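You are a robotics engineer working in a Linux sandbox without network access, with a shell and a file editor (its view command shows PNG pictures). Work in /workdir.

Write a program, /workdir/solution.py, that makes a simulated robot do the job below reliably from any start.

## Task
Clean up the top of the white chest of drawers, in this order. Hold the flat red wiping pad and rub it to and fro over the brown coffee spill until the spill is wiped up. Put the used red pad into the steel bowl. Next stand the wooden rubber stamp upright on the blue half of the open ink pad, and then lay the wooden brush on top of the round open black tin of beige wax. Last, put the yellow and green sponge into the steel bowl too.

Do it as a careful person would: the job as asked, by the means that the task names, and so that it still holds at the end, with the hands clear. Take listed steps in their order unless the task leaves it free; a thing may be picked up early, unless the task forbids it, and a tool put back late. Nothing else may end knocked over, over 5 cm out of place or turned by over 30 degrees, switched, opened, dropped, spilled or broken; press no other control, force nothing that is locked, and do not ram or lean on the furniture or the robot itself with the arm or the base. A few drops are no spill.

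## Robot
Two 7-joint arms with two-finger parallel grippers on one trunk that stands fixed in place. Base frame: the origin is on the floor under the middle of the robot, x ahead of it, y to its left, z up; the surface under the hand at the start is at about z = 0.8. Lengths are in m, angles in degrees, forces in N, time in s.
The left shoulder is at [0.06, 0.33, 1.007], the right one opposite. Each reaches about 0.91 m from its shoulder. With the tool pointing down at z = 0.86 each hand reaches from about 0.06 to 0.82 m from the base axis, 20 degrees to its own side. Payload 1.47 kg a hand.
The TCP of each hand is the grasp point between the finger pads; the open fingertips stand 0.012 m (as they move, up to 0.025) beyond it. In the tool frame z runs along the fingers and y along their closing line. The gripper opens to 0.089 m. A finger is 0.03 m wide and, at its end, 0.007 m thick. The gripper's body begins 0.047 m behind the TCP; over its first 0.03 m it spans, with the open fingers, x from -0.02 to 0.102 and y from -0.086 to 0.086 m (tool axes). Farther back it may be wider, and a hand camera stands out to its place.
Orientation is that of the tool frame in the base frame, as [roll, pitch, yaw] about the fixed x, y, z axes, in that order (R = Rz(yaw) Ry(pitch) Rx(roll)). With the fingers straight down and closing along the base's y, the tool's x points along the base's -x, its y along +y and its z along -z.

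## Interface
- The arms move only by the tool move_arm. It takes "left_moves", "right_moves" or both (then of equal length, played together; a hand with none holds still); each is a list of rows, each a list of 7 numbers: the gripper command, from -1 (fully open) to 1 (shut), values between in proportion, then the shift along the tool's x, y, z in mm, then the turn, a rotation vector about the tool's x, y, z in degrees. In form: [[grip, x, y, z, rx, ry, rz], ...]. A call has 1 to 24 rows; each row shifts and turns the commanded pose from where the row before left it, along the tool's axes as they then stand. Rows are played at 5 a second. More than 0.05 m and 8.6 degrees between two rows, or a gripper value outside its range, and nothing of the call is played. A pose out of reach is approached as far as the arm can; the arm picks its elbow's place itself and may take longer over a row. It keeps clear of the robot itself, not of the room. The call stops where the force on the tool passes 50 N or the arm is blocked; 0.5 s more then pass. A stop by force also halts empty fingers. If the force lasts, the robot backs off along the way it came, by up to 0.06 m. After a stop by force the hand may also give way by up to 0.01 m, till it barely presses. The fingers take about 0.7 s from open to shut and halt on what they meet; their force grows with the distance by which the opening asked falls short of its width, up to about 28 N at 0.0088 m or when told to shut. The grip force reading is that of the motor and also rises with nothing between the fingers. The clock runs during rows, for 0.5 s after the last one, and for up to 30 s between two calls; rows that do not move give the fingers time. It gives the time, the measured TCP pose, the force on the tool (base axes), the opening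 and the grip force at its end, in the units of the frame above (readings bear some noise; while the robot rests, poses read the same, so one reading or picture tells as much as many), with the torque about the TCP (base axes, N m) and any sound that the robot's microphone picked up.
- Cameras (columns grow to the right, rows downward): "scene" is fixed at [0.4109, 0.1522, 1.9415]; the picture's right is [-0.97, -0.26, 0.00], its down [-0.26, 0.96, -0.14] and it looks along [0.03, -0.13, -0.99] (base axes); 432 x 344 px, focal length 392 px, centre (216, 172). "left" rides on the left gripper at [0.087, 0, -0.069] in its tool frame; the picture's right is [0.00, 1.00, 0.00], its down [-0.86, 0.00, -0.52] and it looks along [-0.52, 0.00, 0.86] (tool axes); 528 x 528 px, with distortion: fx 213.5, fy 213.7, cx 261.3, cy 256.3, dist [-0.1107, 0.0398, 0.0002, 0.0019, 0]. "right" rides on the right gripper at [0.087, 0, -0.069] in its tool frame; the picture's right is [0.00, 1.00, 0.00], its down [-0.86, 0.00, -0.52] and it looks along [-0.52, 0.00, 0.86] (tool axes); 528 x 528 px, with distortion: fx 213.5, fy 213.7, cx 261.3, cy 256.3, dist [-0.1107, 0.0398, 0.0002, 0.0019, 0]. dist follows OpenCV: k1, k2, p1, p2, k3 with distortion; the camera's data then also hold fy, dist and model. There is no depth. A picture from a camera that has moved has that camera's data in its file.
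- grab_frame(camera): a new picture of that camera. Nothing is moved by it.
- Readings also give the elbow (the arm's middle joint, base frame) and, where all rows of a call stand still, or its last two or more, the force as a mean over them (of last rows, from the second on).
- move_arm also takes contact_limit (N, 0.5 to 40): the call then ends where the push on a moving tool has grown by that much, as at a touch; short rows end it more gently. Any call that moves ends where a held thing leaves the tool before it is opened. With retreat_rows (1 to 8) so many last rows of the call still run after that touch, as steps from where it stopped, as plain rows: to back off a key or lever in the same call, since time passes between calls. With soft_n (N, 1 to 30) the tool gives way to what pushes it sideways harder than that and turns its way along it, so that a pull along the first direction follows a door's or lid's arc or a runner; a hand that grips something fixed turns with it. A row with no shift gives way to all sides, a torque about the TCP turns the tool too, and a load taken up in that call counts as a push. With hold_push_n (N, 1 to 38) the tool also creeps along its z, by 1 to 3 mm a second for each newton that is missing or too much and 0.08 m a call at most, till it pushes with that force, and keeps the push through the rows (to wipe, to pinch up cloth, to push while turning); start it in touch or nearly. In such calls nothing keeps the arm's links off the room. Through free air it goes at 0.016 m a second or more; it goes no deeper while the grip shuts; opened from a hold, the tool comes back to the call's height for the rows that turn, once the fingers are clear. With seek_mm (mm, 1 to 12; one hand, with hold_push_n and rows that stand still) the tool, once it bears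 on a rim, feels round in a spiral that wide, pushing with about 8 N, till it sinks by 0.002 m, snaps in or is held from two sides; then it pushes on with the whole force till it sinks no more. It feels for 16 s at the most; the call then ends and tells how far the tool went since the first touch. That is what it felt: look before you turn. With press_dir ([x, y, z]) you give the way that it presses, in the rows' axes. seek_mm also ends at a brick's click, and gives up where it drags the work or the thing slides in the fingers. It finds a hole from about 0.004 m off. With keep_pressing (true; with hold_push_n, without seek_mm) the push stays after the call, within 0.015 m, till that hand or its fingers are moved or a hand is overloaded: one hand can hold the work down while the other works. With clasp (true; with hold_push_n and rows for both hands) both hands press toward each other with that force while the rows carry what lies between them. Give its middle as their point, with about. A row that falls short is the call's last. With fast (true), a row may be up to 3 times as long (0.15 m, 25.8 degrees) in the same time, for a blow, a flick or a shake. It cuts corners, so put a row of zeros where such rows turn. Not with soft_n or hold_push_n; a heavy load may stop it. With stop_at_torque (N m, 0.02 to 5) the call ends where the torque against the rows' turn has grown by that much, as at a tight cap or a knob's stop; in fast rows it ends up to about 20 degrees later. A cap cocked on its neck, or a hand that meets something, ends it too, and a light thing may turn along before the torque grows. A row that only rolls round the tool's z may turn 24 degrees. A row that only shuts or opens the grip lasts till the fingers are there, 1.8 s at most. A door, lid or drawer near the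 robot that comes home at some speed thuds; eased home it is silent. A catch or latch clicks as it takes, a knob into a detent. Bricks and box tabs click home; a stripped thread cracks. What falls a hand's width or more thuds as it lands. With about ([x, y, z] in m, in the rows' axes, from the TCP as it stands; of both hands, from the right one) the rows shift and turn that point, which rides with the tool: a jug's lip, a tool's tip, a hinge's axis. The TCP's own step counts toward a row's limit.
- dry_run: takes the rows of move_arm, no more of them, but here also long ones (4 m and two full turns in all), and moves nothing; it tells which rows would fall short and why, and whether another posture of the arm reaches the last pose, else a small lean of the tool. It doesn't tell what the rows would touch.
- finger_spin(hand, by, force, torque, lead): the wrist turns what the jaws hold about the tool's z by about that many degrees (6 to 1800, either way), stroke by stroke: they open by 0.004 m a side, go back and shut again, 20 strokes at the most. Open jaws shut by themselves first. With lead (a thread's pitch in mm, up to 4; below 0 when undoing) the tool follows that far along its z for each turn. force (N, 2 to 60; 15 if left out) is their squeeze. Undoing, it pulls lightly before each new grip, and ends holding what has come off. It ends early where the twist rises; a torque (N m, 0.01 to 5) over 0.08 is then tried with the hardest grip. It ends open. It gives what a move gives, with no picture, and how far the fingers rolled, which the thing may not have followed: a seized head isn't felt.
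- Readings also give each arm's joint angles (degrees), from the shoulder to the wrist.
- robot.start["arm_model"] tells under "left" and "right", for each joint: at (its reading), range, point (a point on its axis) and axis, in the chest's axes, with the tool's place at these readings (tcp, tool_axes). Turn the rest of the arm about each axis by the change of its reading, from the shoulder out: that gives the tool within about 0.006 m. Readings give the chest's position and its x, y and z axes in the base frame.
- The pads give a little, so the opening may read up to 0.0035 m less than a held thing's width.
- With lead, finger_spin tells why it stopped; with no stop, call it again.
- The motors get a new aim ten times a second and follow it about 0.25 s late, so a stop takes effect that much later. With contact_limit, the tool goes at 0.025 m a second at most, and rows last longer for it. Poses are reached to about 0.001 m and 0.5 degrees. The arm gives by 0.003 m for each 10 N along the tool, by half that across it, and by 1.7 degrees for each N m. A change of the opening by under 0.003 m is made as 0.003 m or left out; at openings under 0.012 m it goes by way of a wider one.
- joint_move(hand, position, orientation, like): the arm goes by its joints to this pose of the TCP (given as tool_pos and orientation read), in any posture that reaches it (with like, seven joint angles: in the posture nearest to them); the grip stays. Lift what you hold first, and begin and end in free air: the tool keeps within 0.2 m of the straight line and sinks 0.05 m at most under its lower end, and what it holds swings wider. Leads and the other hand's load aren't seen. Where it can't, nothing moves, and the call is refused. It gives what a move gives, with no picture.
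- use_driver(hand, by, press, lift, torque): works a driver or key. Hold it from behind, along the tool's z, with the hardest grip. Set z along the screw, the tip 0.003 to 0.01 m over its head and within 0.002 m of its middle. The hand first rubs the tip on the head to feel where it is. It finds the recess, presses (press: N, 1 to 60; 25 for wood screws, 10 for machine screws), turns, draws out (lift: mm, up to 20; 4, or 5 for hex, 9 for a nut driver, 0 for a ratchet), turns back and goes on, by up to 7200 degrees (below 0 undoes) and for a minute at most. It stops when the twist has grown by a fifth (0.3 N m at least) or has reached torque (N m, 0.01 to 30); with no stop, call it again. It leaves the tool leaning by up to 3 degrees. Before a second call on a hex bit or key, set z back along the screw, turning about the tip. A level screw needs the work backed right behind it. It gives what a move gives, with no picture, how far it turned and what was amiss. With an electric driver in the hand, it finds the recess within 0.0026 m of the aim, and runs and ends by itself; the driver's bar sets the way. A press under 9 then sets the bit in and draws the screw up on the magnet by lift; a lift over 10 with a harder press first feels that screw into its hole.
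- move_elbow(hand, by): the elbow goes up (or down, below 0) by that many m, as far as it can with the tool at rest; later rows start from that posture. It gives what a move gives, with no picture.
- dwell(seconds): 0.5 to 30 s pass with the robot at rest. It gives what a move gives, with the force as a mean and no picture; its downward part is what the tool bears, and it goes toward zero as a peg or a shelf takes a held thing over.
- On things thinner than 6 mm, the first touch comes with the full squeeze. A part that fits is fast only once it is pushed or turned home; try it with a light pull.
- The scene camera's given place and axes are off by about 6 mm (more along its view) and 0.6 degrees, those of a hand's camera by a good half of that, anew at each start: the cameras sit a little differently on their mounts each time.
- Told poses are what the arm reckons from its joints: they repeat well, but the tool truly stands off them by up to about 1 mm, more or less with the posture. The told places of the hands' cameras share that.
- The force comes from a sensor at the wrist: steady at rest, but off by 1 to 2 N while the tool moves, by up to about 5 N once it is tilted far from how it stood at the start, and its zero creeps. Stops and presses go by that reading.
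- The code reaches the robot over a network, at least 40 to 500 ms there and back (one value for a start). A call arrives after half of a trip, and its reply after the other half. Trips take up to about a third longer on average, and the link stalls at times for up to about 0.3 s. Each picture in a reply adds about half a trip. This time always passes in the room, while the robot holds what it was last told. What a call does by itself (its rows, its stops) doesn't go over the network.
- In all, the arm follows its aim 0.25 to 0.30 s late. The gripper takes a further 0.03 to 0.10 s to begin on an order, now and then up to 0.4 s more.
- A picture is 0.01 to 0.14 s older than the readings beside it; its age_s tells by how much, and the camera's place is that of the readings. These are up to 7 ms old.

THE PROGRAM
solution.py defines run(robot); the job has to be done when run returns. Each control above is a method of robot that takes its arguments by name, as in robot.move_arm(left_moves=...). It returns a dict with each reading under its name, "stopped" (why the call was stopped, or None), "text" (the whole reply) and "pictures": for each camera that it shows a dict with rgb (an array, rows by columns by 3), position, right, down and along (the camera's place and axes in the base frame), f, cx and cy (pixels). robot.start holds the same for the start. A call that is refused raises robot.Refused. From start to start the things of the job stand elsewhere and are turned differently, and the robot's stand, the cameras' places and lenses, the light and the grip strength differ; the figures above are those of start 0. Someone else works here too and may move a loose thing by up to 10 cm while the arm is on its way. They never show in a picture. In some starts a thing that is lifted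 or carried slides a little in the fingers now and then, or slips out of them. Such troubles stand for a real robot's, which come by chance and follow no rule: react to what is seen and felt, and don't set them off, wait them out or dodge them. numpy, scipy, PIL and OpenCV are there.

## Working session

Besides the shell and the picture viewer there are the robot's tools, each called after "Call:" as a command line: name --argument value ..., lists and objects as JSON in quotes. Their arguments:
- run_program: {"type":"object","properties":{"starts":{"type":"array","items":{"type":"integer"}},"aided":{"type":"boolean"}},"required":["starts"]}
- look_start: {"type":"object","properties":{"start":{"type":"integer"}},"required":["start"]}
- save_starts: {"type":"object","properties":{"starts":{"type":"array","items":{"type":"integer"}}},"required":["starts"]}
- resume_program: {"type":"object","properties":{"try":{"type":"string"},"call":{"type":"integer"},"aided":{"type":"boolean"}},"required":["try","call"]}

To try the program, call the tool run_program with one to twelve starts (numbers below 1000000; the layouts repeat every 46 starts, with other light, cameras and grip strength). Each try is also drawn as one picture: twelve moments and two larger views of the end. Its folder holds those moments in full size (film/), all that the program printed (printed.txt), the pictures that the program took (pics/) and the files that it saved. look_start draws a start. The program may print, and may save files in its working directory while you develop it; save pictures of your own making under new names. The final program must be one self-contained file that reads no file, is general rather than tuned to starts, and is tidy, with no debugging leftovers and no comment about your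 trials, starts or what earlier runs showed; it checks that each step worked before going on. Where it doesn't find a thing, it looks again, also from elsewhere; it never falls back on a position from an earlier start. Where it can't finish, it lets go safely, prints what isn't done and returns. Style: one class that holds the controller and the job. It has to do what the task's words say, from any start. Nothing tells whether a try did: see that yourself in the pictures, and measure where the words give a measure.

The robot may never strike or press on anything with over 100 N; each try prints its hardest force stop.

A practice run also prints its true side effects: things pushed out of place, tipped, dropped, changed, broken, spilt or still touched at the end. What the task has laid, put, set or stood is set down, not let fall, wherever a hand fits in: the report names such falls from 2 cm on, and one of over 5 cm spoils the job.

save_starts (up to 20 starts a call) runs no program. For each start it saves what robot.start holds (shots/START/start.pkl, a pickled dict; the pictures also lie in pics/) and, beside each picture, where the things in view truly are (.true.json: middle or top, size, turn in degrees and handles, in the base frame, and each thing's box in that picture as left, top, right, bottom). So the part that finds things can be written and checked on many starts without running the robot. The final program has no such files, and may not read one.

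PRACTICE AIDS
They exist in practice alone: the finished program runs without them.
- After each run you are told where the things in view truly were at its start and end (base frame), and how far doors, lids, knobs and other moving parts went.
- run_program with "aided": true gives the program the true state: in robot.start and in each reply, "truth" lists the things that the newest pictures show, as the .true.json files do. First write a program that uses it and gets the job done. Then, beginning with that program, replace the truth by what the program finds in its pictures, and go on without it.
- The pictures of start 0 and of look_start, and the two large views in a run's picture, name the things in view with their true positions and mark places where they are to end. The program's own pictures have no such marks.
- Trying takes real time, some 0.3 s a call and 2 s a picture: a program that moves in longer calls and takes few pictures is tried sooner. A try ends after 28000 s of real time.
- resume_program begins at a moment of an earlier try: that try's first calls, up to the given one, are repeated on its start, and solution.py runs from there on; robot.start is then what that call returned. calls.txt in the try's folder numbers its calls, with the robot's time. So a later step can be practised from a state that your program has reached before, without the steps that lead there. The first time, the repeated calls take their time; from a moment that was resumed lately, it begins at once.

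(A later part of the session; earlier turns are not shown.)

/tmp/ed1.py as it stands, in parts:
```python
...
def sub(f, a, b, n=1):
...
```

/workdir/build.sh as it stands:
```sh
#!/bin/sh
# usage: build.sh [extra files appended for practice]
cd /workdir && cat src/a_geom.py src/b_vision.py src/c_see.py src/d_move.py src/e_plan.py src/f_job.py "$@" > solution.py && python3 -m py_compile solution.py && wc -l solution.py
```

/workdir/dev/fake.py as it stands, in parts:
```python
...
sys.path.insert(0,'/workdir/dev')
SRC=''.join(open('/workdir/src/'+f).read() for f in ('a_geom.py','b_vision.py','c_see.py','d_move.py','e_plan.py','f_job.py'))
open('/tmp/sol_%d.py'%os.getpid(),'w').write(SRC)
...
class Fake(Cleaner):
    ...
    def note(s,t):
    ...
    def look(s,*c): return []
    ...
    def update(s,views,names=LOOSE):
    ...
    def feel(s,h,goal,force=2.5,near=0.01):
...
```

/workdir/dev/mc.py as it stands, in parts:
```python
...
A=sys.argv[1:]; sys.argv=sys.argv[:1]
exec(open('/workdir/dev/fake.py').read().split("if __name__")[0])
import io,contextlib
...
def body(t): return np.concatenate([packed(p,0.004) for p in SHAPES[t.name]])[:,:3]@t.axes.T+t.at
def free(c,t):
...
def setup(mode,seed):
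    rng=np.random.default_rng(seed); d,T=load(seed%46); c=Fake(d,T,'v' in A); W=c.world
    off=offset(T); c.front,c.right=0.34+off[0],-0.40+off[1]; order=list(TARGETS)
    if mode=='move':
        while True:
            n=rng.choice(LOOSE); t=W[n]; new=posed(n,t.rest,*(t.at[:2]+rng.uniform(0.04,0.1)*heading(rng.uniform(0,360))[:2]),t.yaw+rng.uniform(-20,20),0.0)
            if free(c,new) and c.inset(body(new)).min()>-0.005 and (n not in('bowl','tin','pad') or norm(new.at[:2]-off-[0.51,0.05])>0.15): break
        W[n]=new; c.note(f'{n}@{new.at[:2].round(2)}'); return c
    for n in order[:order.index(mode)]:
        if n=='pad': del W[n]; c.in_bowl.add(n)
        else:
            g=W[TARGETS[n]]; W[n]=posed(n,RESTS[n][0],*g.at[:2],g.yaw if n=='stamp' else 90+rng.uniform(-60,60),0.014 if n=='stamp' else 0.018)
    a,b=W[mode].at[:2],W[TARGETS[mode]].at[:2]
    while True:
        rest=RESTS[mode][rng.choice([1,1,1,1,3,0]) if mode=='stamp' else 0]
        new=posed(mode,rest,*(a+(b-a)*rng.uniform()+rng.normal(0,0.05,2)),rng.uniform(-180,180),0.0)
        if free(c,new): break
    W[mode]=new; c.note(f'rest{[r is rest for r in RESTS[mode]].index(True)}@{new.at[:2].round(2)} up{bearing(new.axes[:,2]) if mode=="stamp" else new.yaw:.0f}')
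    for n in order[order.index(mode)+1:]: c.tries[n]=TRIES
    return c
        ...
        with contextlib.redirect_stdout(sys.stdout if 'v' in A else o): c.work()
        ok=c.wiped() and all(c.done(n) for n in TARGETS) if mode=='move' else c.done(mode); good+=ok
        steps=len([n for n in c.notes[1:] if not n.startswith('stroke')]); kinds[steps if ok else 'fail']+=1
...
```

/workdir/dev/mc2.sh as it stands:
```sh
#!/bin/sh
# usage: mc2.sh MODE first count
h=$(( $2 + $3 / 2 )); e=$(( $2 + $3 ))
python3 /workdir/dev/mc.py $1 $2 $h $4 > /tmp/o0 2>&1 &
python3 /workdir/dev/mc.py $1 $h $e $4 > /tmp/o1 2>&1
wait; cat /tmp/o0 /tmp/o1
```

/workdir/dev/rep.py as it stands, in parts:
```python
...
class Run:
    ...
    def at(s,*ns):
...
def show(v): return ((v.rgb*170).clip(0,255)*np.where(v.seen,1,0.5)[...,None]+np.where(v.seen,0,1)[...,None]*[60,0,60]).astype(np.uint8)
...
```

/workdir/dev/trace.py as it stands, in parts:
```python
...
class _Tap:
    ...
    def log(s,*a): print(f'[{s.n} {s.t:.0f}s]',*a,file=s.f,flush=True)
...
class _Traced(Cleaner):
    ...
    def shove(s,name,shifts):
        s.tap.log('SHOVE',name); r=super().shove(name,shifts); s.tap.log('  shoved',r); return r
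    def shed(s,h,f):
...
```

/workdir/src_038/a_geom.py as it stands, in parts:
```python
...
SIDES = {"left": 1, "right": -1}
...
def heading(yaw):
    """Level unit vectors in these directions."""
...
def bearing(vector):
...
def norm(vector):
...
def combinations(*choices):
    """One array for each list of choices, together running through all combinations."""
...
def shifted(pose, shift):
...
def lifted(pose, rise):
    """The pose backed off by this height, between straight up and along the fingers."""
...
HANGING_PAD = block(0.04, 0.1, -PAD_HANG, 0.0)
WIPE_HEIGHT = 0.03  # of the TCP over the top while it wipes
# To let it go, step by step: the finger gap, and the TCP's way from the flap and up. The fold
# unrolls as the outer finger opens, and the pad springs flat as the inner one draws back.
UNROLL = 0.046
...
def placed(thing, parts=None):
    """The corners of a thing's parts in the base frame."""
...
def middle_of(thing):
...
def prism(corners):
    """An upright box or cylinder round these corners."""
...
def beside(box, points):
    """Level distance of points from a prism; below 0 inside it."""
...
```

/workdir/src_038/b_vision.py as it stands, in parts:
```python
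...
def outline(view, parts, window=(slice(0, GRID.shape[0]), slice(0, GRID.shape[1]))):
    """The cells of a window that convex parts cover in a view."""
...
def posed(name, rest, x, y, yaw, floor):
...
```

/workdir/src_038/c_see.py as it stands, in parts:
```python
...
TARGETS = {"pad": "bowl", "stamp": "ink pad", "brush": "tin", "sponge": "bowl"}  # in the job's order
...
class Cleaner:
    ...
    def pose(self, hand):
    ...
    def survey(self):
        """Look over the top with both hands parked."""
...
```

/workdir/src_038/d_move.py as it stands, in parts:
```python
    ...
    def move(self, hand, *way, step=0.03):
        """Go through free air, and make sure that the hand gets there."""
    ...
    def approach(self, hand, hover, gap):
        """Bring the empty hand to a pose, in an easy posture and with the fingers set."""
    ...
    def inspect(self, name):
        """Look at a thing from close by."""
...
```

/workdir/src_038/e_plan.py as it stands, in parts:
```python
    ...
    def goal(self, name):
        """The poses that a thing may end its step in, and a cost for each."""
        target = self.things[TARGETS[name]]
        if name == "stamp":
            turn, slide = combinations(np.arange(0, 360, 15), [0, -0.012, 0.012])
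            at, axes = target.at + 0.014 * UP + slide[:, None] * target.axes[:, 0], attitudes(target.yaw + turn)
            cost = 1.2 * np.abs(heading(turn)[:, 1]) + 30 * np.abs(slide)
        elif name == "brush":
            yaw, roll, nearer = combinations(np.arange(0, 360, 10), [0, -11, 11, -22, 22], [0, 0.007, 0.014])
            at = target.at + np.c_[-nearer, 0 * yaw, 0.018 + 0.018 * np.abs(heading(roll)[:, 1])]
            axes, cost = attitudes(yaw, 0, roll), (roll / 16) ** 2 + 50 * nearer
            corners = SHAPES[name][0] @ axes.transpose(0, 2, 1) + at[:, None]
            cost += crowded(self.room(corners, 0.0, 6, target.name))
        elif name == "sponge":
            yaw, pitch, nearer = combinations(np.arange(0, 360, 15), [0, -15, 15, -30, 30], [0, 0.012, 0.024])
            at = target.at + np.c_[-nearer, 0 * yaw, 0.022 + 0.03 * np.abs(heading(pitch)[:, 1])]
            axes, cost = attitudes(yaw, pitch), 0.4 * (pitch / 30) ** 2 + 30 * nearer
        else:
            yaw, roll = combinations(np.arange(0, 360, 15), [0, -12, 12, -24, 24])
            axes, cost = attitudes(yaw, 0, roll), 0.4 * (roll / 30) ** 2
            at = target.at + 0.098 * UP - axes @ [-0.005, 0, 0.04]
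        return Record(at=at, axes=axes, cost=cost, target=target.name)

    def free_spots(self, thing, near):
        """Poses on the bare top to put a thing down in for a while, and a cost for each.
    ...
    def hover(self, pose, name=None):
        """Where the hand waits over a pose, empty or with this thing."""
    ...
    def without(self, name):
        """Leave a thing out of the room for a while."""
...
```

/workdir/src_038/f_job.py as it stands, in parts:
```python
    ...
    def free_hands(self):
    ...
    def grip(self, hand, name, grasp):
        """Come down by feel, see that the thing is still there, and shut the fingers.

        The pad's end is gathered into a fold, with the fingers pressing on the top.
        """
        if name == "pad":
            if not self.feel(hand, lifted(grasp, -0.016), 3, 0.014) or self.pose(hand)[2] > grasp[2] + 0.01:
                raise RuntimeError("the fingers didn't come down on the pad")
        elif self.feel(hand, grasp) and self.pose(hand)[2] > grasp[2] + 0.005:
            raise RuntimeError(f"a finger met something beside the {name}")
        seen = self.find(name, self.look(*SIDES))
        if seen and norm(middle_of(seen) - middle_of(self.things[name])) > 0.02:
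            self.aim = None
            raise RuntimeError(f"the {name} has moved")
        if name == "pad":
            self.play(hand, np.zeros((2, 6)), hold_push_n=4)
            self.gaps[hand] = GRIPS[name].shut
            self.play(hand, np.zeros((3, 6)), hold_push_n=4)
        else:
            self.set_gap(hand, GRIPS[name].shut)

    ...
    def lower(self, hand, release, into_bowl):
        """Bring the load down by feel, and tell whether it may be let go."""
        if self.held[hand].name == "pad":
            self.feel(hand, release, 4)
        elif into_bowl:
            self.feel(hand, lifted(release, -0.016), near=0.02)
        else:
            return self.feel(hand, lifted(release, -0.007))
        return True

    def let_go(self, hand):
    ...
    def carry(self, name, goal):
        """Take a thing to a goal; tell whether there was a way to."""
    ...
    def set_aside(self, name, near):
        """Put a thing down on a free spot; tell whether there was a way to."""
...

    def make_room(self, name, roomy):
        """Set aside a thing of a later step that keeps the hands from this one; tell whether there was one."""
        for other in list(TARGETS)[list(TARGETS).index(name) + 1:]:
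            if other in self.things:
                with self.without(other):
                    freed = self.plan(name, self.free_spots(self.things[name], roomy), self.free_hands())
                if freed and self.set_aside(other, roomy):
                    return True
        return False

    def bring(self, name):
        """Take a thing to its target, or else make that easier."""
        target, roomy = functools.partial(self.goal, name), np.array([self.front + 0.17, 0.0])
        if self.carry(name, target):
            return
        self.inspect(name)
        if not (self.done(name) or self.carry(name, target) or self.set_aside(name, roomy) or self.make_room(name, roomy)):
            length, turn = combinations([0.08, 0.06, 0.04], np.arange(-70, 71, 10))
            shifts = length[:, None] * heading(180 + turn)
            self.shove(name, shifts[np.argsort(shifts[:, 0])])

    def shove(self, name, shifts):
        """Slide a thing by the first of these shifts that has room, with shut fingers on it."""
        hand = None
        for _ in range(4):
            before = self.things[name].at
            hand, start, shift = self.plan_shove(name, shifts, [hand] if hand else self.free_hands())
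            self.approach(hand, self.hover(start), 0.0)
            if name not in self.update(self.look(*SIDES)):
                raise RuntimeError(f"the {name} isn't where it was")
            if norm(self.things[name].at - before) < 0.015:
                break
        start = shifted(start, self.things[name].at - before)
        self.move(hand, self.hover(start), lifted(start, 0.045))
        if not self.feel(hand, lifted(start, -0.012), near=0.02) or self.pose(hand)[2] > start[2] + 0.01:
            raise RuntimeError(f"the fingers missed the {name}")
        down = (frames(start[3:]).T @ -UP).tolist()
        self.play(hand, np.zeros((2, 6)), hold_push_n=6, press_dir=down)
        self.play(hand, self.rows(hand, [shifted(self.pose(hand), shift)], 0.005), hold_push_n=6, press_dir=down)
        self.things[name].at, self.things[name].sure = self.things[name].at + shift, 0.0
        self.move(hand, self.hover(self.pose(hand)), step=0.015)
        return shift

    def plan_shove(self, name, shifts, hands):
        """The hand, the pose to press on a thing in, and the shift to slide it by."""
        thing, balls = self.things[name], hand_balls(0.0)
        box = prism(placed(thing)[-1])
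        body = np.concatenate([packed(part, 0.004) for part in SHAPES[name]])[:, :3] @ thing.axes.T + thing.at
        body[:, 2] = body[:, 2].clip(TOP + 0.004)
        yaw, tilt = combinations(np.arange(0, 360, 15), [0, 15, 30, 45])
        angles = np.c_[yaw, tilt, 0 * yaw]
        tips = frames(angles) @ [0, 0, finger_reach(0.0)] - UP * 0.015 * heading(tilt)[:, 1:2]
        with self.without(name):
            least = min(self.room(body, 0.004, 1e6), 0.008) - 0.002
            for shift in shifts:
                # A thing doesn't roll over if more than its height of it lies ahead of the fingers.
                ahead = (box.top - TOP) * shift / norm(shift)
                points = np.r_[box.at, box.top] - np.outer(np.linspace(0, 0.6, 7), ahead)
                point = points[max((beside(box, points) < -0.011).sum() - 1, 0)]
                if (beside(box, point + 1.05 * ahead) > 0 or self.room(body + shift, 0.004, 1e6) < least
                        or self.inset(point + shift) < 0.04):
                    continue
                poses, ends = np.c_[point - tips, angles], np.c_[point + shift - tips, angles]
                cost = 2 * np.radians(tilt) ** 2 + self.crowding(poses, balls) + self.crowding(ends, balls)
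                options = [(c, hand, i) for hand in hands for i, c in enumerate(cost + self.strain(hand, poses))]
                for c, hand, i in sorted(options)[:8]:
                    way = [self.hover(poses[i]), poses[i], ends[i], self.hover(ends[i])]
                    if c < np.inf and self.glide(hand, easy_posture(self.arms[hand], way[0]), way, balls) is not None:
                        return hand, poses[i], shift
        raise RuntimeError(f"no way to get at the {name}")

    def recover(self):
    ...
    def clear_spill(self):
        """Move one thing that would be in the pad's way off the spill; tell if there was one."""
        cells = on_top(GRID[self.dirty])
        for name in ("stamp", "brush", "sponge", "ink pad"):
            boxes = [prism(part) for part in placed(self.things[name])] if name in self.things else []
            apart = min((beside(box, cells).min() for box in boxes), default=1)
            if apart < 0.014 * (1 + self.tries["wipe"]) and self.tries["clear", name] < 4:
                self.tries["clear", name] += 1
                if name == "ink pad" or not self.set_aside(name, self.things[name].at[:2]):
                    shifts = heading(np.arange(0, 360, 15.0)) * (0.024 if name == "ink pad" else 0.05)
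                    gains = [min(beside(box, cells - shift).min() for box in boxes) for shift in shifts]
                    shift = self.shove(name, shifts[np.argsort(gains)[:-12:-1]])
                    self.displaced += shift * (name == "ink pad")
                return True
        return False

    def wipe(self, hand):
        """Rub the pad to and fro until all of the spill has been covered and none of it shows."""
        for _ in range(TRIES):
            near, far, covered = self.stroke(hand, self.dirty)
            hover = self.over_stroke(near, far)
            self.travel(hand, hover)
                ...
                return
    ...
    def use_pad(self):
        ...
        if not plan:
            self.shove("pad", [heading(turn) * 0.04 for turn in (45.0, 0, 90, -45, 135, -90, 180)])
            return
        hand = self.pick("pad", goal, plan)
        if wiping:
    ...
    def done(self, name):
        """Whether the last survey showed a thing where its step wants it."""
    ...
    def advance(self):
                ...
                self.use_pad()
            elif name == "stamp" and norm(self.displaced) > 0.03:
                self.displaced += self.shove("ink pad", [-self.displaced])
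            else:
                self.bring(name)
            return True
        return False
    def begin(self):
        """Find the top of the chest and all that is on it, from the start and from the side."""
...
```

```bash
cd /workdir && cat dev/fake.py; python3 - <<'E'
exec(open('/tmp/ed1.py').read())
sub('e_plan.py',"at = target.at + np.c_[-nearer, 0 * yaw, 0.022 + 0.03 * np.abs(heading(pitch)[:, 1])]",
 "at = target.at + np.c_[-nearer, 0 * yaw, PAD_LEVEL + 0.02 * np.abs(heading(pitch)[:, 1])]")
sub('a_geom.py',"WIPE_HEIGHT = 0.03  # of the TCP over the top while it wipes\n",
 "WIPE_HEIGHT = 0.03  # of the TCP over the top while it wipes\nPAD_LEVEL = 0.048  # how high it lies across the bowl; it bears the sponge there, but mustn't be pressed down\n")
sub('f_job.py','''        if self.held[hand].name == "pad":
            self.feel(hand, release, 4)
        elif into_bowl:
            self.feel(hand, lifted(release, -0.016), near=0.02)
        else:
            return self.feel(hand, lifted(release, -0.007))
        return True
''','''        name = self.held[hand].name
        if name != "pad" and not into_bowl:
            return self.feel(hand, lifted(release, -0.007))
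        self.feel(hand, release, 4 if name == "pad" else 2.5)
        return True
''')
sub('f_job.py','''        if seen and norm(middle_of(seen) - middle_of(self.things[name])) > 0.02:
            self.aim = None
''','''        if seen and norm(middle_of(seen) - middle_of(self.things[name])) > 0.03 and self.tries["follow", name] < 3:
            self.aim = None
            self.tries["follow", name] += 1
''')
E
python3 - <<'E'
import sys; sys.argv=['x']
exec(open('/workdir/dev/rep.py').read())
R=Run('038_start41'); V=R.at(69,70); c=R.c
for n,t in c.things.items(): print(n,t.at,round(t.yaw),t.axes[:,2])
print(c.front,c.right)
im=show(V[0]); 
for n,t in c.things.items():
    cs,_=cv2.findContours(outline(V[0],placed(t)).astype(np.uint8),cv2.RETR_LIST,cv2.CHAIN_APPROX_NONE); cv2.drawContours(im,cs,-1,(255,0,255),1)
im=im[40:360,250:650][::-1,::-1]
cv2.imwrite('/workdir/view/m.png',cv2.resize(im,None,fx=2,fy=2)[:,:,::-1])
E
```

```text
import sys,time,pickle,copy,os
os.environ['OMP_NUM_THREADS']='1'; os.environ['OPENBLAS_NUM_THREADS']='1'
sys.path.insert(0,'/workdir/dev')
SRC=''.join(open('/workdir/src/'+f).read() for f in ('a_geom.py','b_vision.py','c_see.py','d_move.py','e_plan.py','f_job.py'))
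open('/tmp/sol_%d.py'%os.getpid(),'w').write(SRC)
exec(compile(SRC,'/tmp/sol_%d.py'%os.getpid(),'exec'))
cv2.setNumThreads(1)
from common import load,save,tile,label
np.set_printoptions(precision=3,suppress=True,linewidth=200)
NAMES={'bowl':'steel bowl','pad':'scouring pad','ink pad':'ink pad','tin':'open tin of shoe wax','sponge':'sponge','stamp':'rubber stamp','brush':'pale wax brush','bottle':'proofer spray','jug':'measuring jug','timer':'kitchen timer'}
def offset(T):
    return np.array(T['job card']['centre'][:2])-[0.43,0.35] if 'job card' in T else np.array(T['proofer spray']['centre'][:2])-[0.43,-0.332]
def true_things(T):
    out={}; T=dict(T); o=offset(T)
    T['measuring jug']={'centre':list(o+[0.635,0.49])}; T['kitchen timer']={'centre':list(o+[0.71,0.35])}
    for n,tn in NAMES.items():
        t=T.get(tn) or (T.get('dial') if n=='timer' else None)
        if not t: continue
        yaw=t.get('yaw',0)
        if 'corners' in t:
            k=np.array(t['corners']); e=max([k[1]-k[0],k[2]-k[1]],key=lambda v:norm(v[:2])); yaw=float(bearing(e))
        if n=='brush': yaw-=90
        rest=RESTS[n][0] if n in RESTS else resting(None,SHAPES[n])
        if n=='bottle' and t.get('tilt',0)>45:
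            out[n]=posed(n,RESTS[n][1],*(np.array(t['centre'][:2])-0.11*heading(yaw+93)[:2]),yaw+93,0.0); continue
        out[n]=posed(n,rest,*t['centre'][:2],yaw,0.0); out[n].shown=1
    return out
class Robot:
    class Refused(Exception): pass
    def __init__(s,d):
        s.start=d; s.now={k:v for k,v in d.items() if k!='pictures'}; s.arms={h:arm_model(d,h) for h in SIDES}; s.t=0; s.calls=0; s.heldgap={h:0 for h in SIDES}; s.log=[]
    def set(s,h,q):
        tcp,ax,_,_=forward(s.arms[h],q[None]); s.now[h+'_joint angles']=np.degrees(q); s.now[h+'_tool_pos']=tcp[0]; s.now[h+'_orientation']=Rotation.from_matrix(ax[0]).as_euler('xyz',degrees=True)
    def move_arm(s,left_moves=None,right_moves=None,**kw):
        h='left' if left_moves else 'right'; rows=np.array(left_moves or right_moves)
        assert len(rows)<=24 and norm(rows[:,1:4]).max()<=50 and norm(rows[:,4:]).max()<=8.6 and np.abs(rows[:,0]).max()<=1,rows
        p=np.array(s.now[h+'_tool_pos']); R=Rotation.from_euler('xyz',s.now[h+'_orientation'],degrees=True).as_matrix(); q=np.radians(s.now[h+'_joint angles'])
        for r in rows:
            p=p+R@r[1:4]/1000; R=R@Rotation.from_rotvec(r[4:],degrees=True).as_matrix()
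            q=inverse(s.arms[h],q[None],np.r_[p,angles_of(R)][None],4)[0][0]
        s.set(h,q); s.now[h+'_finger_gap']=max(OPEN*(1-rows[-1,0])/2,s.heldgap[h]); s.now[h+'_grasp_force']=20; s.now['stopped']=None
        s.t+=0.2*len(rows)+0.8; s.calls+=1
        return dict(s.now)
    def joint_move(s,hand,position,orientation,like):
        s.set(hand,np.radians(like)); s.t+=3; s.calls+=1; return dict(s.now)
class Fake(Cleaner):
    def __init__(s,d,T,verbose=False):
        super().__init__(Robot(d)); s.world=true_things(T); s.T=T; s.notes=[]; s.verbose=verbose
    def note(s,t):
        s.notes.append(t)
        if s.verbose: print(t)
    def look(s,*c): return []
    def find(s,n,v): return s.world.get(n)
    def update(s,views,names=LOOSE):
        shown={n for n in names if n in s.world}
        for n in shown: s.things[n]=copy.copy(s.world[n])
        return shown
    def begin(s):
        views=[s.view_of(s.now['pictures'][h]) for h in SIDES]
        for h in SIDES: s.swing(h,mirrored(PARK,h))
        off=offset(s.T); s.front,s.right=0.34+off[0],-0.40+off[1]
        s.top=s.inset(GRID)>0; s.update([],names=LOOSE+OTHERS+("jug",))
        cells=norm((GRID-off-[0.51,0.05])/[0.037,0.037])<1; s.truespill=cells
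        Cleaner.note_spill(s,views)
        if s.spill is None: s.spill=s.dirty=cells; s.note('NOSPILL')
    def note_spill(s,v): pass
    def residue(s,h): return np.zeros_like(s.spill),np.zeros_like(s.spill)
    def shed(s,h,p):
        s.shedding=True
        try: Cleaner.shed(s,h,p)
        finally: s.shedding=False
    def back_off(s,h): s.note('BACKOFF'); Cleaner.back_off(s,h)
    shedding=False
    def holds(s,h,n):
        if s.shedding: return False
        s.robot.heldgap[h]=s.now[h+'_finger_gap']={'pad':0.007,'stamp':0.031,'brush':0.036,'sponge':0.042}[n]; return True
    def feel(s,h,goal,force=2.5,near=0.01):
        touch=(bool(s.held[h]) or s.gap(h)<0.002 or force==3) and not s.shedding
        s.play(h,s.rows(h,[lifted(goal,0.007) if touch else goal],0.005)); return touch
    def pick(s,name,goal,plan):
        s.note(f'{name} {plan.hand[0]} g{plan.grasp[3:].round()} r{plan.release[3:].round()}'.replace('. ',' ').replace('.]',']').replace('  ',' '))
        h=super().pick(name,goal,plan)
        if h: del s.world[name]
        return h
    def let_go(s,h):
        l=s.held[h]; p=s.pose(h); R=frames(p[3:]); at=p[:3]+R@l.at; s.robot.heldgap[h]=0
        if norm((at-s.world['bowl'].at)[:2])<0.06: s.in_bowl.add(l.name)
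        else:
            rest=max(RESTS[l.name],key=lambda r:r.tip[2]@(R@l.axes)[2]-r.doubt)
            t=posed(l.name,rest,*at[:2],float(bearing((R@l.axes@rest.tip.T)[:,0])),s.floor_under(l.name,at[:2])); t.shown=1; s.world[l.name]=t
        super().let_go(h)
    def shove(s,name,shifts):
        sh=super().shove(name,shifts); s.world[name].at=s.world[name].at+sh; s.note(f'SHOVE {name} {sh[:2]}'); return sh
    def stroke(s,h,d):
        r=super().stroke(h,d); s.note(f'stroke {r[0][3]:.0f} {norm(r[0][:3]-r[1][:3]):.2f} {r[2].sum()/d.sum():.2f}'); return r
    def recover(s):
        import traceback
        s.note('TROUBLE '+str(sys.exc_info()[1])); 
        if s.verbose: traceback.print_exc()
        super().recover()
if __name__=='__main__':
    import io,contextlib
    starts=[int(a) for a in sys.argv[1:] if a!='v']
    for st in starts:
        d,T=load(st); c=Fake(d,T,'v' in sys.argv); t=time.time(); o=io.StringIO()
        if 'v' in sys.argv: c.work()
        else:
            with contextlib.redirect_stdout(o): c.work()
        print(st,f'cpu {time.time()-t:.0f} sim {c.robot.t:.0f} calls {c.robot.calls}',' | '.join(c.notes)[:700],o.getvalue().splitlines()[-1:],flush=True)
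bowl [ 0.636 -0.228  0.8  ] 0 [0. 0. 1.]
bottle [ 0.383 -0.396  0.8  ] 0 [0. 0. 1.]
timer [0.666 0.304 0.8  ] 0 [0. 0. 1.]
card [0.379 0.3   0.8  ] 94 [0. 0. 1.]
brush [ 0.612 -0.012  0.8  ] 37 [0. 0. 1.]
sponge [0.417 0.174 0.8  ] 155 [0. 0. 1.]
ink pad [0.581 0.137 0.8  ] 263 [0. 0. 1.]
tin [0.757 0.09  0.8  ] 0 [0. 0. 1.]
jug [0.574 0.446 0.8  ] 0 [0. 0. 1.]
stamp [0.371 0.089 0.816] 124 [0.824 0.566 0.   ]
0.29100000000000004 -0.451
```

View /workdir/view/m.png

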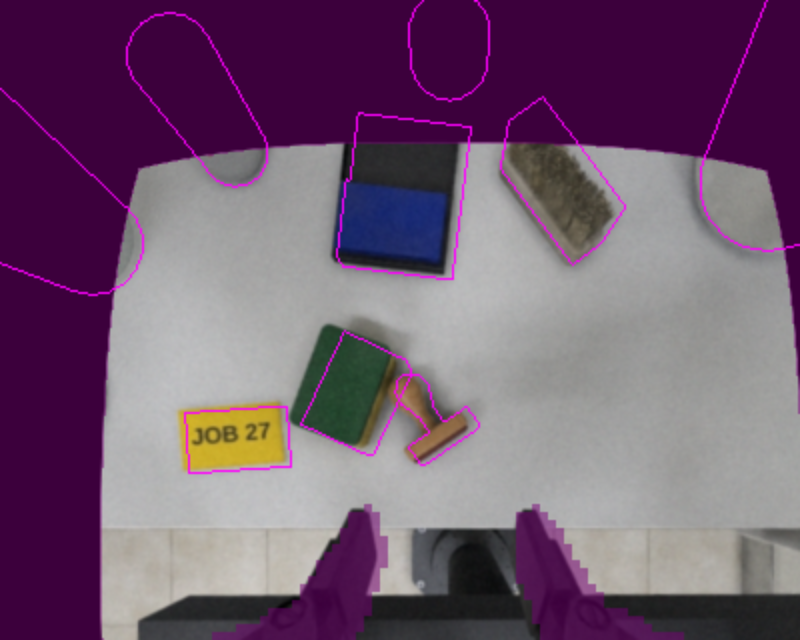

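```bash
cd /workdir && python3 - <<'E'
exec(open('/tmp/ed1.py').read())
s=open('/workdir/src/f_job.py').read()
a=s.index("    def make_room(self"); b=s.index("        start = shifted(start, self.things[name].at - before)")
s=s[:a]+'''    def make_room(self, name, roomy):
        """Move a thing of a later step that keeps the hands from this one; tell whether there was one."""
        for other in list(TARGETS)[list(TARGETS).index(name) + 1:]:
            if other in self.things:
                with self.without(other):
                    freed = self.plan(name, self.free_spots(self.things[name], roomy), self.free_hands())
                away = bearing(middle_of(self.things[other]) - middle_of(self.things[name]))
                shifts = 0.05 * heading(away + np.array([0, 20, -20, 40, -40, 60, -60, 80, -80]))
                if freed and (self.set_aside(other, roomy) or self.shove(other, shifts)):
                    return True
        return False

    def bring(self, name):
        """Take a thing to its target, or else make that easier."""
        target, roomy = functools.partial(self.goal, name), np.array([self.front + 0.17, 0.0])
        if self.carry(name, target):
            return
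        self.inspect(name)
        length, turn = combinations([0.08, 0.06, 0.04], np.arange(-120, 121, 10))
        shifts = length[:, None] * heading(180 + turn)
        if not (self.done(name) or self.carry(name, target) or self.set_aside(name, roomy)
                or self.make_room(name, roomy) or self.shove(name, shifts[np.argsort(shifts[:, 0])])):
            raise RuntimeError(f"no way to get at the {name}")

    def shove(self, name, shifts):
        """Slide a thing by the first of these shifts that has room; tell whether there was one."""
        hands = self.free_hands()
        for _ in range(4):
            before, plan = self.things[name].at, self.plan_shove(name, shifts, hands)
            if not plan:
                return False
            hands = hand, = [plan.hand]
            self.approach(hand, self.hover(plan.start), 0.0)
            if name not in self.update(self.look(*SIDES)):
                raise RuntimeError(f"the {name} isn't where it was")
            if norm(self.things[name].at - before) < 0.015:
                break
'''+s[b:]
open('/workdir/src/f_job.py','w').write(s)
sub('f_job.py',"            hands = hand, = [plan.hand]\n","            hand, hands = plan.hand, [plan.hand]\n")
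sub('f_job.py',"        start = shifted(start, self.things[name].at - before)","        start = shifted(plan.start, self.things[name].at - before)")
sub('f_job.py','''[shifted(self.pose(hand), shift)], 0.005), hold_push_n=6, press_dir=down)
        self.things[name].at, self.things[name].sure = self.things[name].at + shift, 0.0
        self.move(hand, self.hover(self.pose(hand)), step=0.015)
        return shift
''','''[shifted(self.pose(hand), plan.shift)], 0.005), hold_push_n=6, press_dir=down)
        self.things[name].at, self.things[name].sure = self.things[name].at + plan.shift, 0.0
        self.displaced += plan.shift * (name == "ink pad")
        self.move(hand, self.hover(self.pose(hand)), step=0.015)
        return True
''')
sub('f_job.py','"""The hand, the pose to press on a thing in, and the shift to slide it by."""','"""The hand, the pose to press shut fingers on a thing in and the shift to slide it by, or None."""')
sub('f_job.py','''                        return hand, poses[i], shift
        raise RuntimeError(f"no way to get at the {name}")
''','''                        return Record(hand=hand, start=poses[i], shift=shift)
        return None
''')
sub('f_job.py','''                if name == "ink pad" or not self.set_aside(name, self.things[name].at[:2]):
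                    shifts = heading(np.arange(0, 360, 15.0)) * (0.024 if name == "ink pad" else 0.05)
                    gains = [min(beside(box, cells - shift).min() for box in boxes) for shift in shifts]
                    shift = self.shove(name, shifts[np.argsort(gains)[:-12:-1]])
                    self.displaced += shift * (name == "ink pad")
                return True
''','''                shifts = heading(np.arange(0, 360, 15.0)) * (0.024 if name == "ink pad" else 0.05)
                gains = [min(beside(box, cells - shift).min() for box in boxes) for shift in shifts]
                if (name != "ink pad" and self.set_aside(name, self.things[name].at[:2])
                        or self.shove(name, shifts[np.argsort(gains)[:-12:-1]])):
                    return True
''')
sub('f_job.py','''            self.shove("pad", [heading(turn) * 0.04 for turn in (45.0, 0, 90, -45, 135, -90, 180)])
            return
''','''            if self.shove("pad", 0.04 * heading(np.array([45, 0, 90, -45, 135, -90, 180]))):
                return
            raise RuntimeError("no way to get at the pad")
''')
sub('f_job.py','''            elif name == "stamp" and norm(self.displaced) > 0.03:
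                self.displaced += self.shove("ink pad", [-self.displaced])
            else:
                self.bring(name)
''','''            elif not (name == "stamp" and norm(self.displaced) > 0.03 and self.shove("ink pad", [-self.displaced])):
                self.bring(name)
''')
s=open('/workdir/dev/fake.py').read()
s=s.replace("""        sh=super().shove(name,shifts); s.world[name].at=s.world[name].at+sh; s.note(f'SHOVE {name} {sh[:2]}'); return sh""",
"""        a=s.world[name].at; ok=super().shove(name,shifts)
        if ok: s.world[name].at=s.things[name].at; s.note(f'SHOVE {name} {(s.world[name].at-a)[:2]}')
        return ok""")
open('/workdir/dev/fake.py','w').write(s)
s=open('/workdir/dev/mc.py').read()
s=s.replace("""    for n in order[:order.index(mode)]:
        if n=='pad'""","""    close=mode.endswith('+'); mode=mode.rstrip('+')
    for n in order[:order.index(mode)]:
        if n=='pad'""").replace("""        if free(c,new): break
    W[mode]=new""","""        if close:
            o=W[rng.choice([n for n in ('sponge','brush','ink pad') if n!=mode])]
            new=posed(mode,rest,*(o.at[:2]+rng.normal(0,0.07,2)),rng.uniform(-180,180),0.0)
            if min(beside(prism(p),body(new)).min() for p in placed(o))>0.015: continue
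        if free(c,new): break
    W[mode]=new""").replace("else c.done(mode); good","else c.done(mode.rstrip('+')); good")
open('/workdir/dev/mc.py','w').write(s)
E
time dev/mc2.sh stamp+ 0 40
```

```text
5 FAIL 4s rest1@[ 0.61 -0.22] up32 | TROUBLE no way to get at the stamp
14 FAIL 4s rest1@[0.58 0.32] up-66 | TROUBLE no way to get at the stamp
15 FAIL 4s rest1@[ 0.75 -0.16] up-167 | TROUBLE no way to get at the stamp
stamp+ 17 of 20 {2: 5, 1: 12, 'fail': 3}
20 FAIL 4s rest1@[0.76 0.22] up52 | TROUBLE no way to get at the stamp
25 FAIL 4s rest1@[ 0.57 -0.16] up-11 | TROUBLE no way to get at the stamp
31 FAIL 4s rest1@[0.53 0.19] up15 | TROUBLE no way to get at the stamp
32 FAIL 4s rest1@[0.65 0.08] up168 | TROUBLE no way to get at the stamp
stamp+ 16 of 20 {'fail': 4, 2: 4, 1: 10, 3: 2}
real	0m45.329s
user	1m21.122s
sys	0m1.427s
```

```bash
cd /workdir && cat > /tmp/why.py <<'E'
import sys
seeds=[int(a) for a in sys.argv[2:]]; MODE=sys.argv[1]; sys.argv=['x']
exec(open('/workdir/dev/mc.py').read().split("if __name__=='__main__':\n    mode")[0])
ims=[]
for seed in seeds:
    c=setup(MODE,seed); c.begin(); c.survey(); name=MODE.rstrip('+')
    roomy=np.array([c.front+0.17,0.0]); out=[]
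    for o in list(c.things):
        if o==name: continue
        with c.without(o) if o!='bowl' else suppress():
            if o!='bowl' and c.plan(name,c.free_spots(c.things[name],roomy),c.free_hands()): out.append(o)
    print(seed,c.notes[0],'freed by',out,'front',round(c.front,2))
    im=np.full((300,300,3),255,np.uint8); p=c.things[name].at
    for n,t in c.things.items():
        for part in placed(t):
            h=cv2.convexHull((150-(part[:,[1,0]]-p[[1,0]])*800).astype(np.int32)); cv2.polylines(im,[h],True,(0,0,255) if n==name else (0,0,0))
        q=(150-(t.at[[1,0]]-p[[1,0]])*800).astype(int); cv2.putText(im,n,tuple(map(int,q)),0,0.4,(200,0,0))
    y=int(150-(c.front+0.51-p[0])*800); cv2.line(im,(0,y),(300,y),(0,128,0)); cv2.putText(im,str(seed),(5,290),0,0.6,(0,0,0)); cv2.rectangle(im,(0,0),(299,299),(128,128,128))
    ims.append(im)
ims+=[ims[0]*0]*(-len(ims)%4)
cv2.imwrite('/workdir/view/m.png',np.vstack([np.hstack(ims[i:i+4]) for i in range(0,len(ims),4)]))
E
python3 /tmp/why.py stamp+ 5 14 15 20 25 31 32
```

```text
5 rest1@[ 0.61 -0.22] up32 freed by [] front 0.34
14 rest1@[0.58 0.32] up-66 freed by ['ink pad'] front 0.29
15 rest1@[ 0.75 -0.16] up-167 freed by [] front 0.29
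20 rest1@[0.76 0.22] up52 freed by ['timer'] front 0.34
25 rest1@[ 0.57 -0.16] up-11 freed by [] front 0.24
31 rest1@[0.53 0.19] up15 freed by [] front 0.34
32 rest1@[0.65 0.08] up168 freed by ['ink pad'] front 0.34
```

View /workdir/view/m.png

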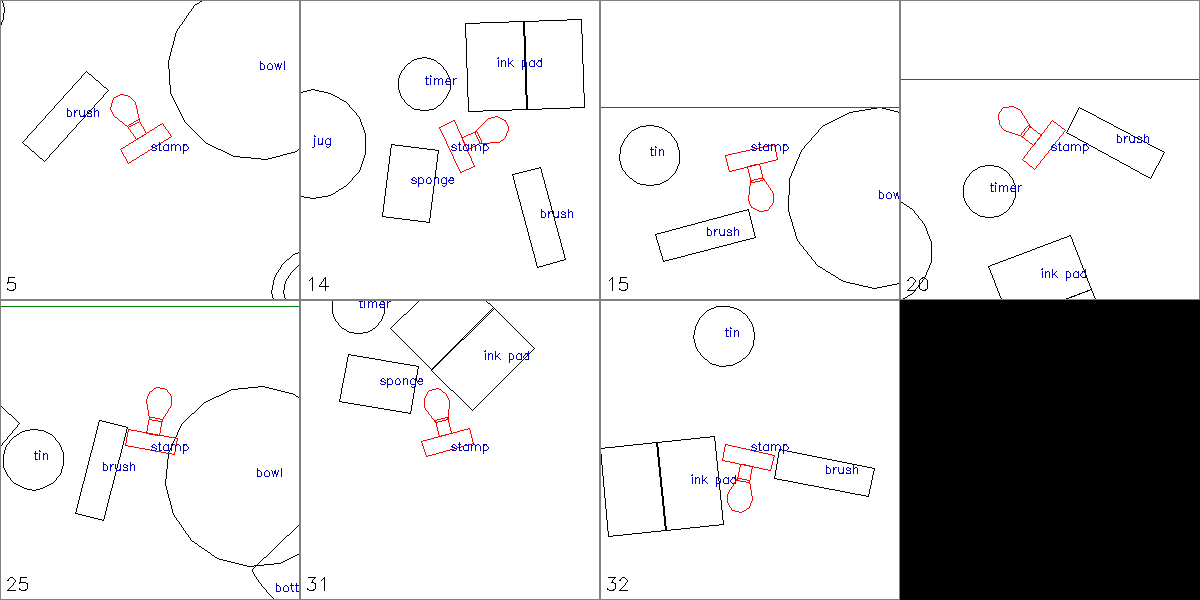

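```bash
cd /workdir && python3 - <<'E'
exec(open('/tmp/ed1.py').read())
s=open('/workdir/src/f_job.py').read()
a=s.index("    def make_room(self"); b=s.index("    def bring(self")
s=s[:a]+'''    def apart(self, name, points):
        """How far a thing is from the nearest of these points, seen from above."""
        return min(beside(prism(part), points).min() for part in placed(self.things[name]))

    def move_off(self, name, points, near):
        """Set a thing aside, or else slide it away from these points; tell whether there was a way to."""
        if name != "ink pad" and self.set_aside(name, near):
            return True
        shifts = heading(np.arange(0, 360, 15.0)) * (0.024 if name == "ink pad" else 0.05)
        gains = [self.apart(name, points - shift) for shift in shifts]
        return self.shove(name, shifts[np.argsort(gains)[:-12:-1]])

    def make_room(self, name, roomy):
        """Move a thing that keeps the hands from this one; tell whether there was one."""
        others = list(TARGETS)[list(TARGETS).index(name) + 1:]
        if name == "stamp" and not self.displaced.any():
            others.append("ink pad")
        handle = placed(self.things[name])[-1]
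        for other in filter(self.things.get, others):
            with self.without(other):
                freed = self.plan(name, self.free_spots(self.things[name], roomy), self.free_hands())
            if (freed or self.apart(other, handle) < 0.02) and self.move_off(other, handle, roomy):
                return True
        return False

'''+s[b:]
a=s.index('        for name in ("stamp", "brush", "sponge", "ink pad"):\n            boxes'); b=s.index("    def wipe(self")
s=s[:a]+'''        for name in filter(self.things.get, ("stamp", "brush", "sponge", "ink pad")):
            if self.apart(name, cells) < 0.014 * (1 + self.tries["wipe"]) and self.tries["clear", name] < 4:
                self.tries["clear", name] += 1
                if self.move_off(name, cells, self.things[name].at[:2]):
                    return True
        return False

'''+s[b:]
open('/workdir/src/f_job.py','w').write(s)
s=open('/workdir/dev/trace.py').read()
s=s.replace("r=super().shove(name,shifts); s.tap.log('  shoved',r); return r","a=s.things[name].at; r=super().shove(name,shifts); s.tap.log('  shoved',r,s.things[name].at-a); return r")
open('/workdir/dev/trace.py','w').write(s)
E
time dev/mc2.sh stamp+ 0 40; dev/mc2.sh stamp 100 60
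```

```text
5 FAIL 5s rest1@[ 0.61 -0.22] up32 | brush r g[-42  0 -0] r[60 0 -0] | TROUBLE no way to get at the stamp
15 FAIL 5s rest1@[ 0.75 -0.16] up-167 | brush r g[-255  0  -0] r[30 0 -0] | TROUBLE no way to get at the stamp
stamp+ 18 of 20 {2: 6, 1: 12, 'fail': 2}
20 FAIL 4s rest1@[0.76 0.22] up52 | TROUBLE no way to get at the stamp
25 FAIL 4s rest1@[ 0.57 -0.16] up-11 | TROUBLE no way to get at the stamp
stamp+ 18 of 20 {'fail': 2, 2: 5, 1: 10, 3: 3}
121 FAIL 4s rest1@[ 0.7  -0.03] up-56 | TROUBLE no way to get at the stamp
stamp 29 of 30 {1: 21, 2: 5, 3: 3, 'fail': 1}
stamp 30 of 30 {1: 22, 2: 6, 3: 2}
real	0m43.925s
user	1m20.087s
sys	0m1.520s
```

```bash
cd /workdir && (python3 dev/fake.py $(seq 0 22) > /tmp/f0 2>&1 & python3 dev/fake.py $(seq 23 45) > /tmp/f1 2>&1; wait); cat /tmp/f0 /tmp/f1 | grep -c "All done"; cat /tmp/f0 /tmp/f1 | grep -i "trouble\|shove\|backoff\|Error" | cut -c1-300; ./build.sh dev/trace.py; cat dev/sum.sh
```

```text
46
8 cpu 8 sim 173 calls 76 pad r g[82 0 4] r[-0 0 -0] | stroke 30 0.11 1.00 | stamp l g[ 0 30 0] r[-52 30 -0] | SHOVE brush [-0.061  0.051] | brush l g[-72 40 -0] r[-0 40 -0] | sponge l g[334 40  0] r[-45 40 -0] ['All done.']
10 cpu 7 sim 194 calls 85 SHOVE ink pad [0.017 0.017] | pad r g[-6 0 4] r[-0 0 -0] | stroke 45 0.07 1.00 | stamp l g[330  0  0] r[-21  0 -0] | brush r g[-35 28 -0] r[60 28 -0] | SHOVE sponge [-0.079  0.014] | sponge l g[278 28  0] r[-45 43 -0] ['All done.']
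12 cpu 7 sim 171 calls 76 SHOVE ink pad [0.024 0.   ] | pad r g[366  0  4] r[-0 0 -0] | stroke 15 0.10 1.00 | stamp l g[345  0  0] r[-42  0 -0] | brush l g[ 1 15 0] r[10 15 -0] | sponge l g[84 28 0] r[-45 43  0] ['All done.']
23 cpu 8 sim 185 calls 78 pad r g[-37  0 -4] r[ 0 0 -0] | stroke 45 0.10 1.00 | stamp l g[285  0  0] r[ 8 0 -0] | SHOVE brush [-0.051 -0.061] | brush r g[83 28 0] r[ 66 27 -12] | sponge r g[91 15 0] r[ 0 15 -0] ['All done.']
31 cpu 10 sim 180 calls 76 SHOVE pad [0.028 0.028] | pad r g[90 0 4] r[-0 0 -0] | stroke -45 0.09 1.00 | stamp l g[15 0 0] r[-67  0 -0] | brush r g[95 28 0] r[40 28 -0] | sponge l g[80 28 0] r[-45 43  0] ['All done.']
33 cpu 7 sim 181 calls 77 pad r g[180  0  4] r[15 0 -0] | stroke -90 0.07 1.00 | stamp l g[345 15  0] r[-18 15  0] | brush l g[-51 40 -0] r[-60 40 -0] | SHOVE sponge [-0.08  0.  ] | sponge l g[278 15  0] r[-45 30  0] ['All done.']
45 cpu 6 sim 169 calls 76 SHOVE ink pad [0.    0.024] | pad r g[23 0 -4] r[-0 0 -0] | stroke 75 0.08 1.00 | stamp l g[345  0  0] r[-50  0 -0] | brush r g[50 40 0] r[60 40 -0] | sponge l g[337 40  0] r[-45 40 -0] ['All done.']
1756 solution.py
#!/bin/sh
# usage: sum.sh NNN -> events of note in each run
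for d in /workdir/runs/$1_start*; do
  echo "== $(basename $d): $(grep -o 'PICK [a-z]*\|SHOVE [a-z]*\|SIGHT [a-z]*\|SEEK.*\|SHED\|STROKE\|TROUBLE [^[]*' $d/log.txt | sed 's/PICK //' | tr '\n' ',' | cut -c1-400) miss: $(grep -m1 'see 4' $d/log.txt | grep -o '[a-z]\{3\} -' | tr '\n' ' ') padz $(grep -m1 "done: \['pad" $d/log.txt | sed 's/.*pad z//')"
done
```

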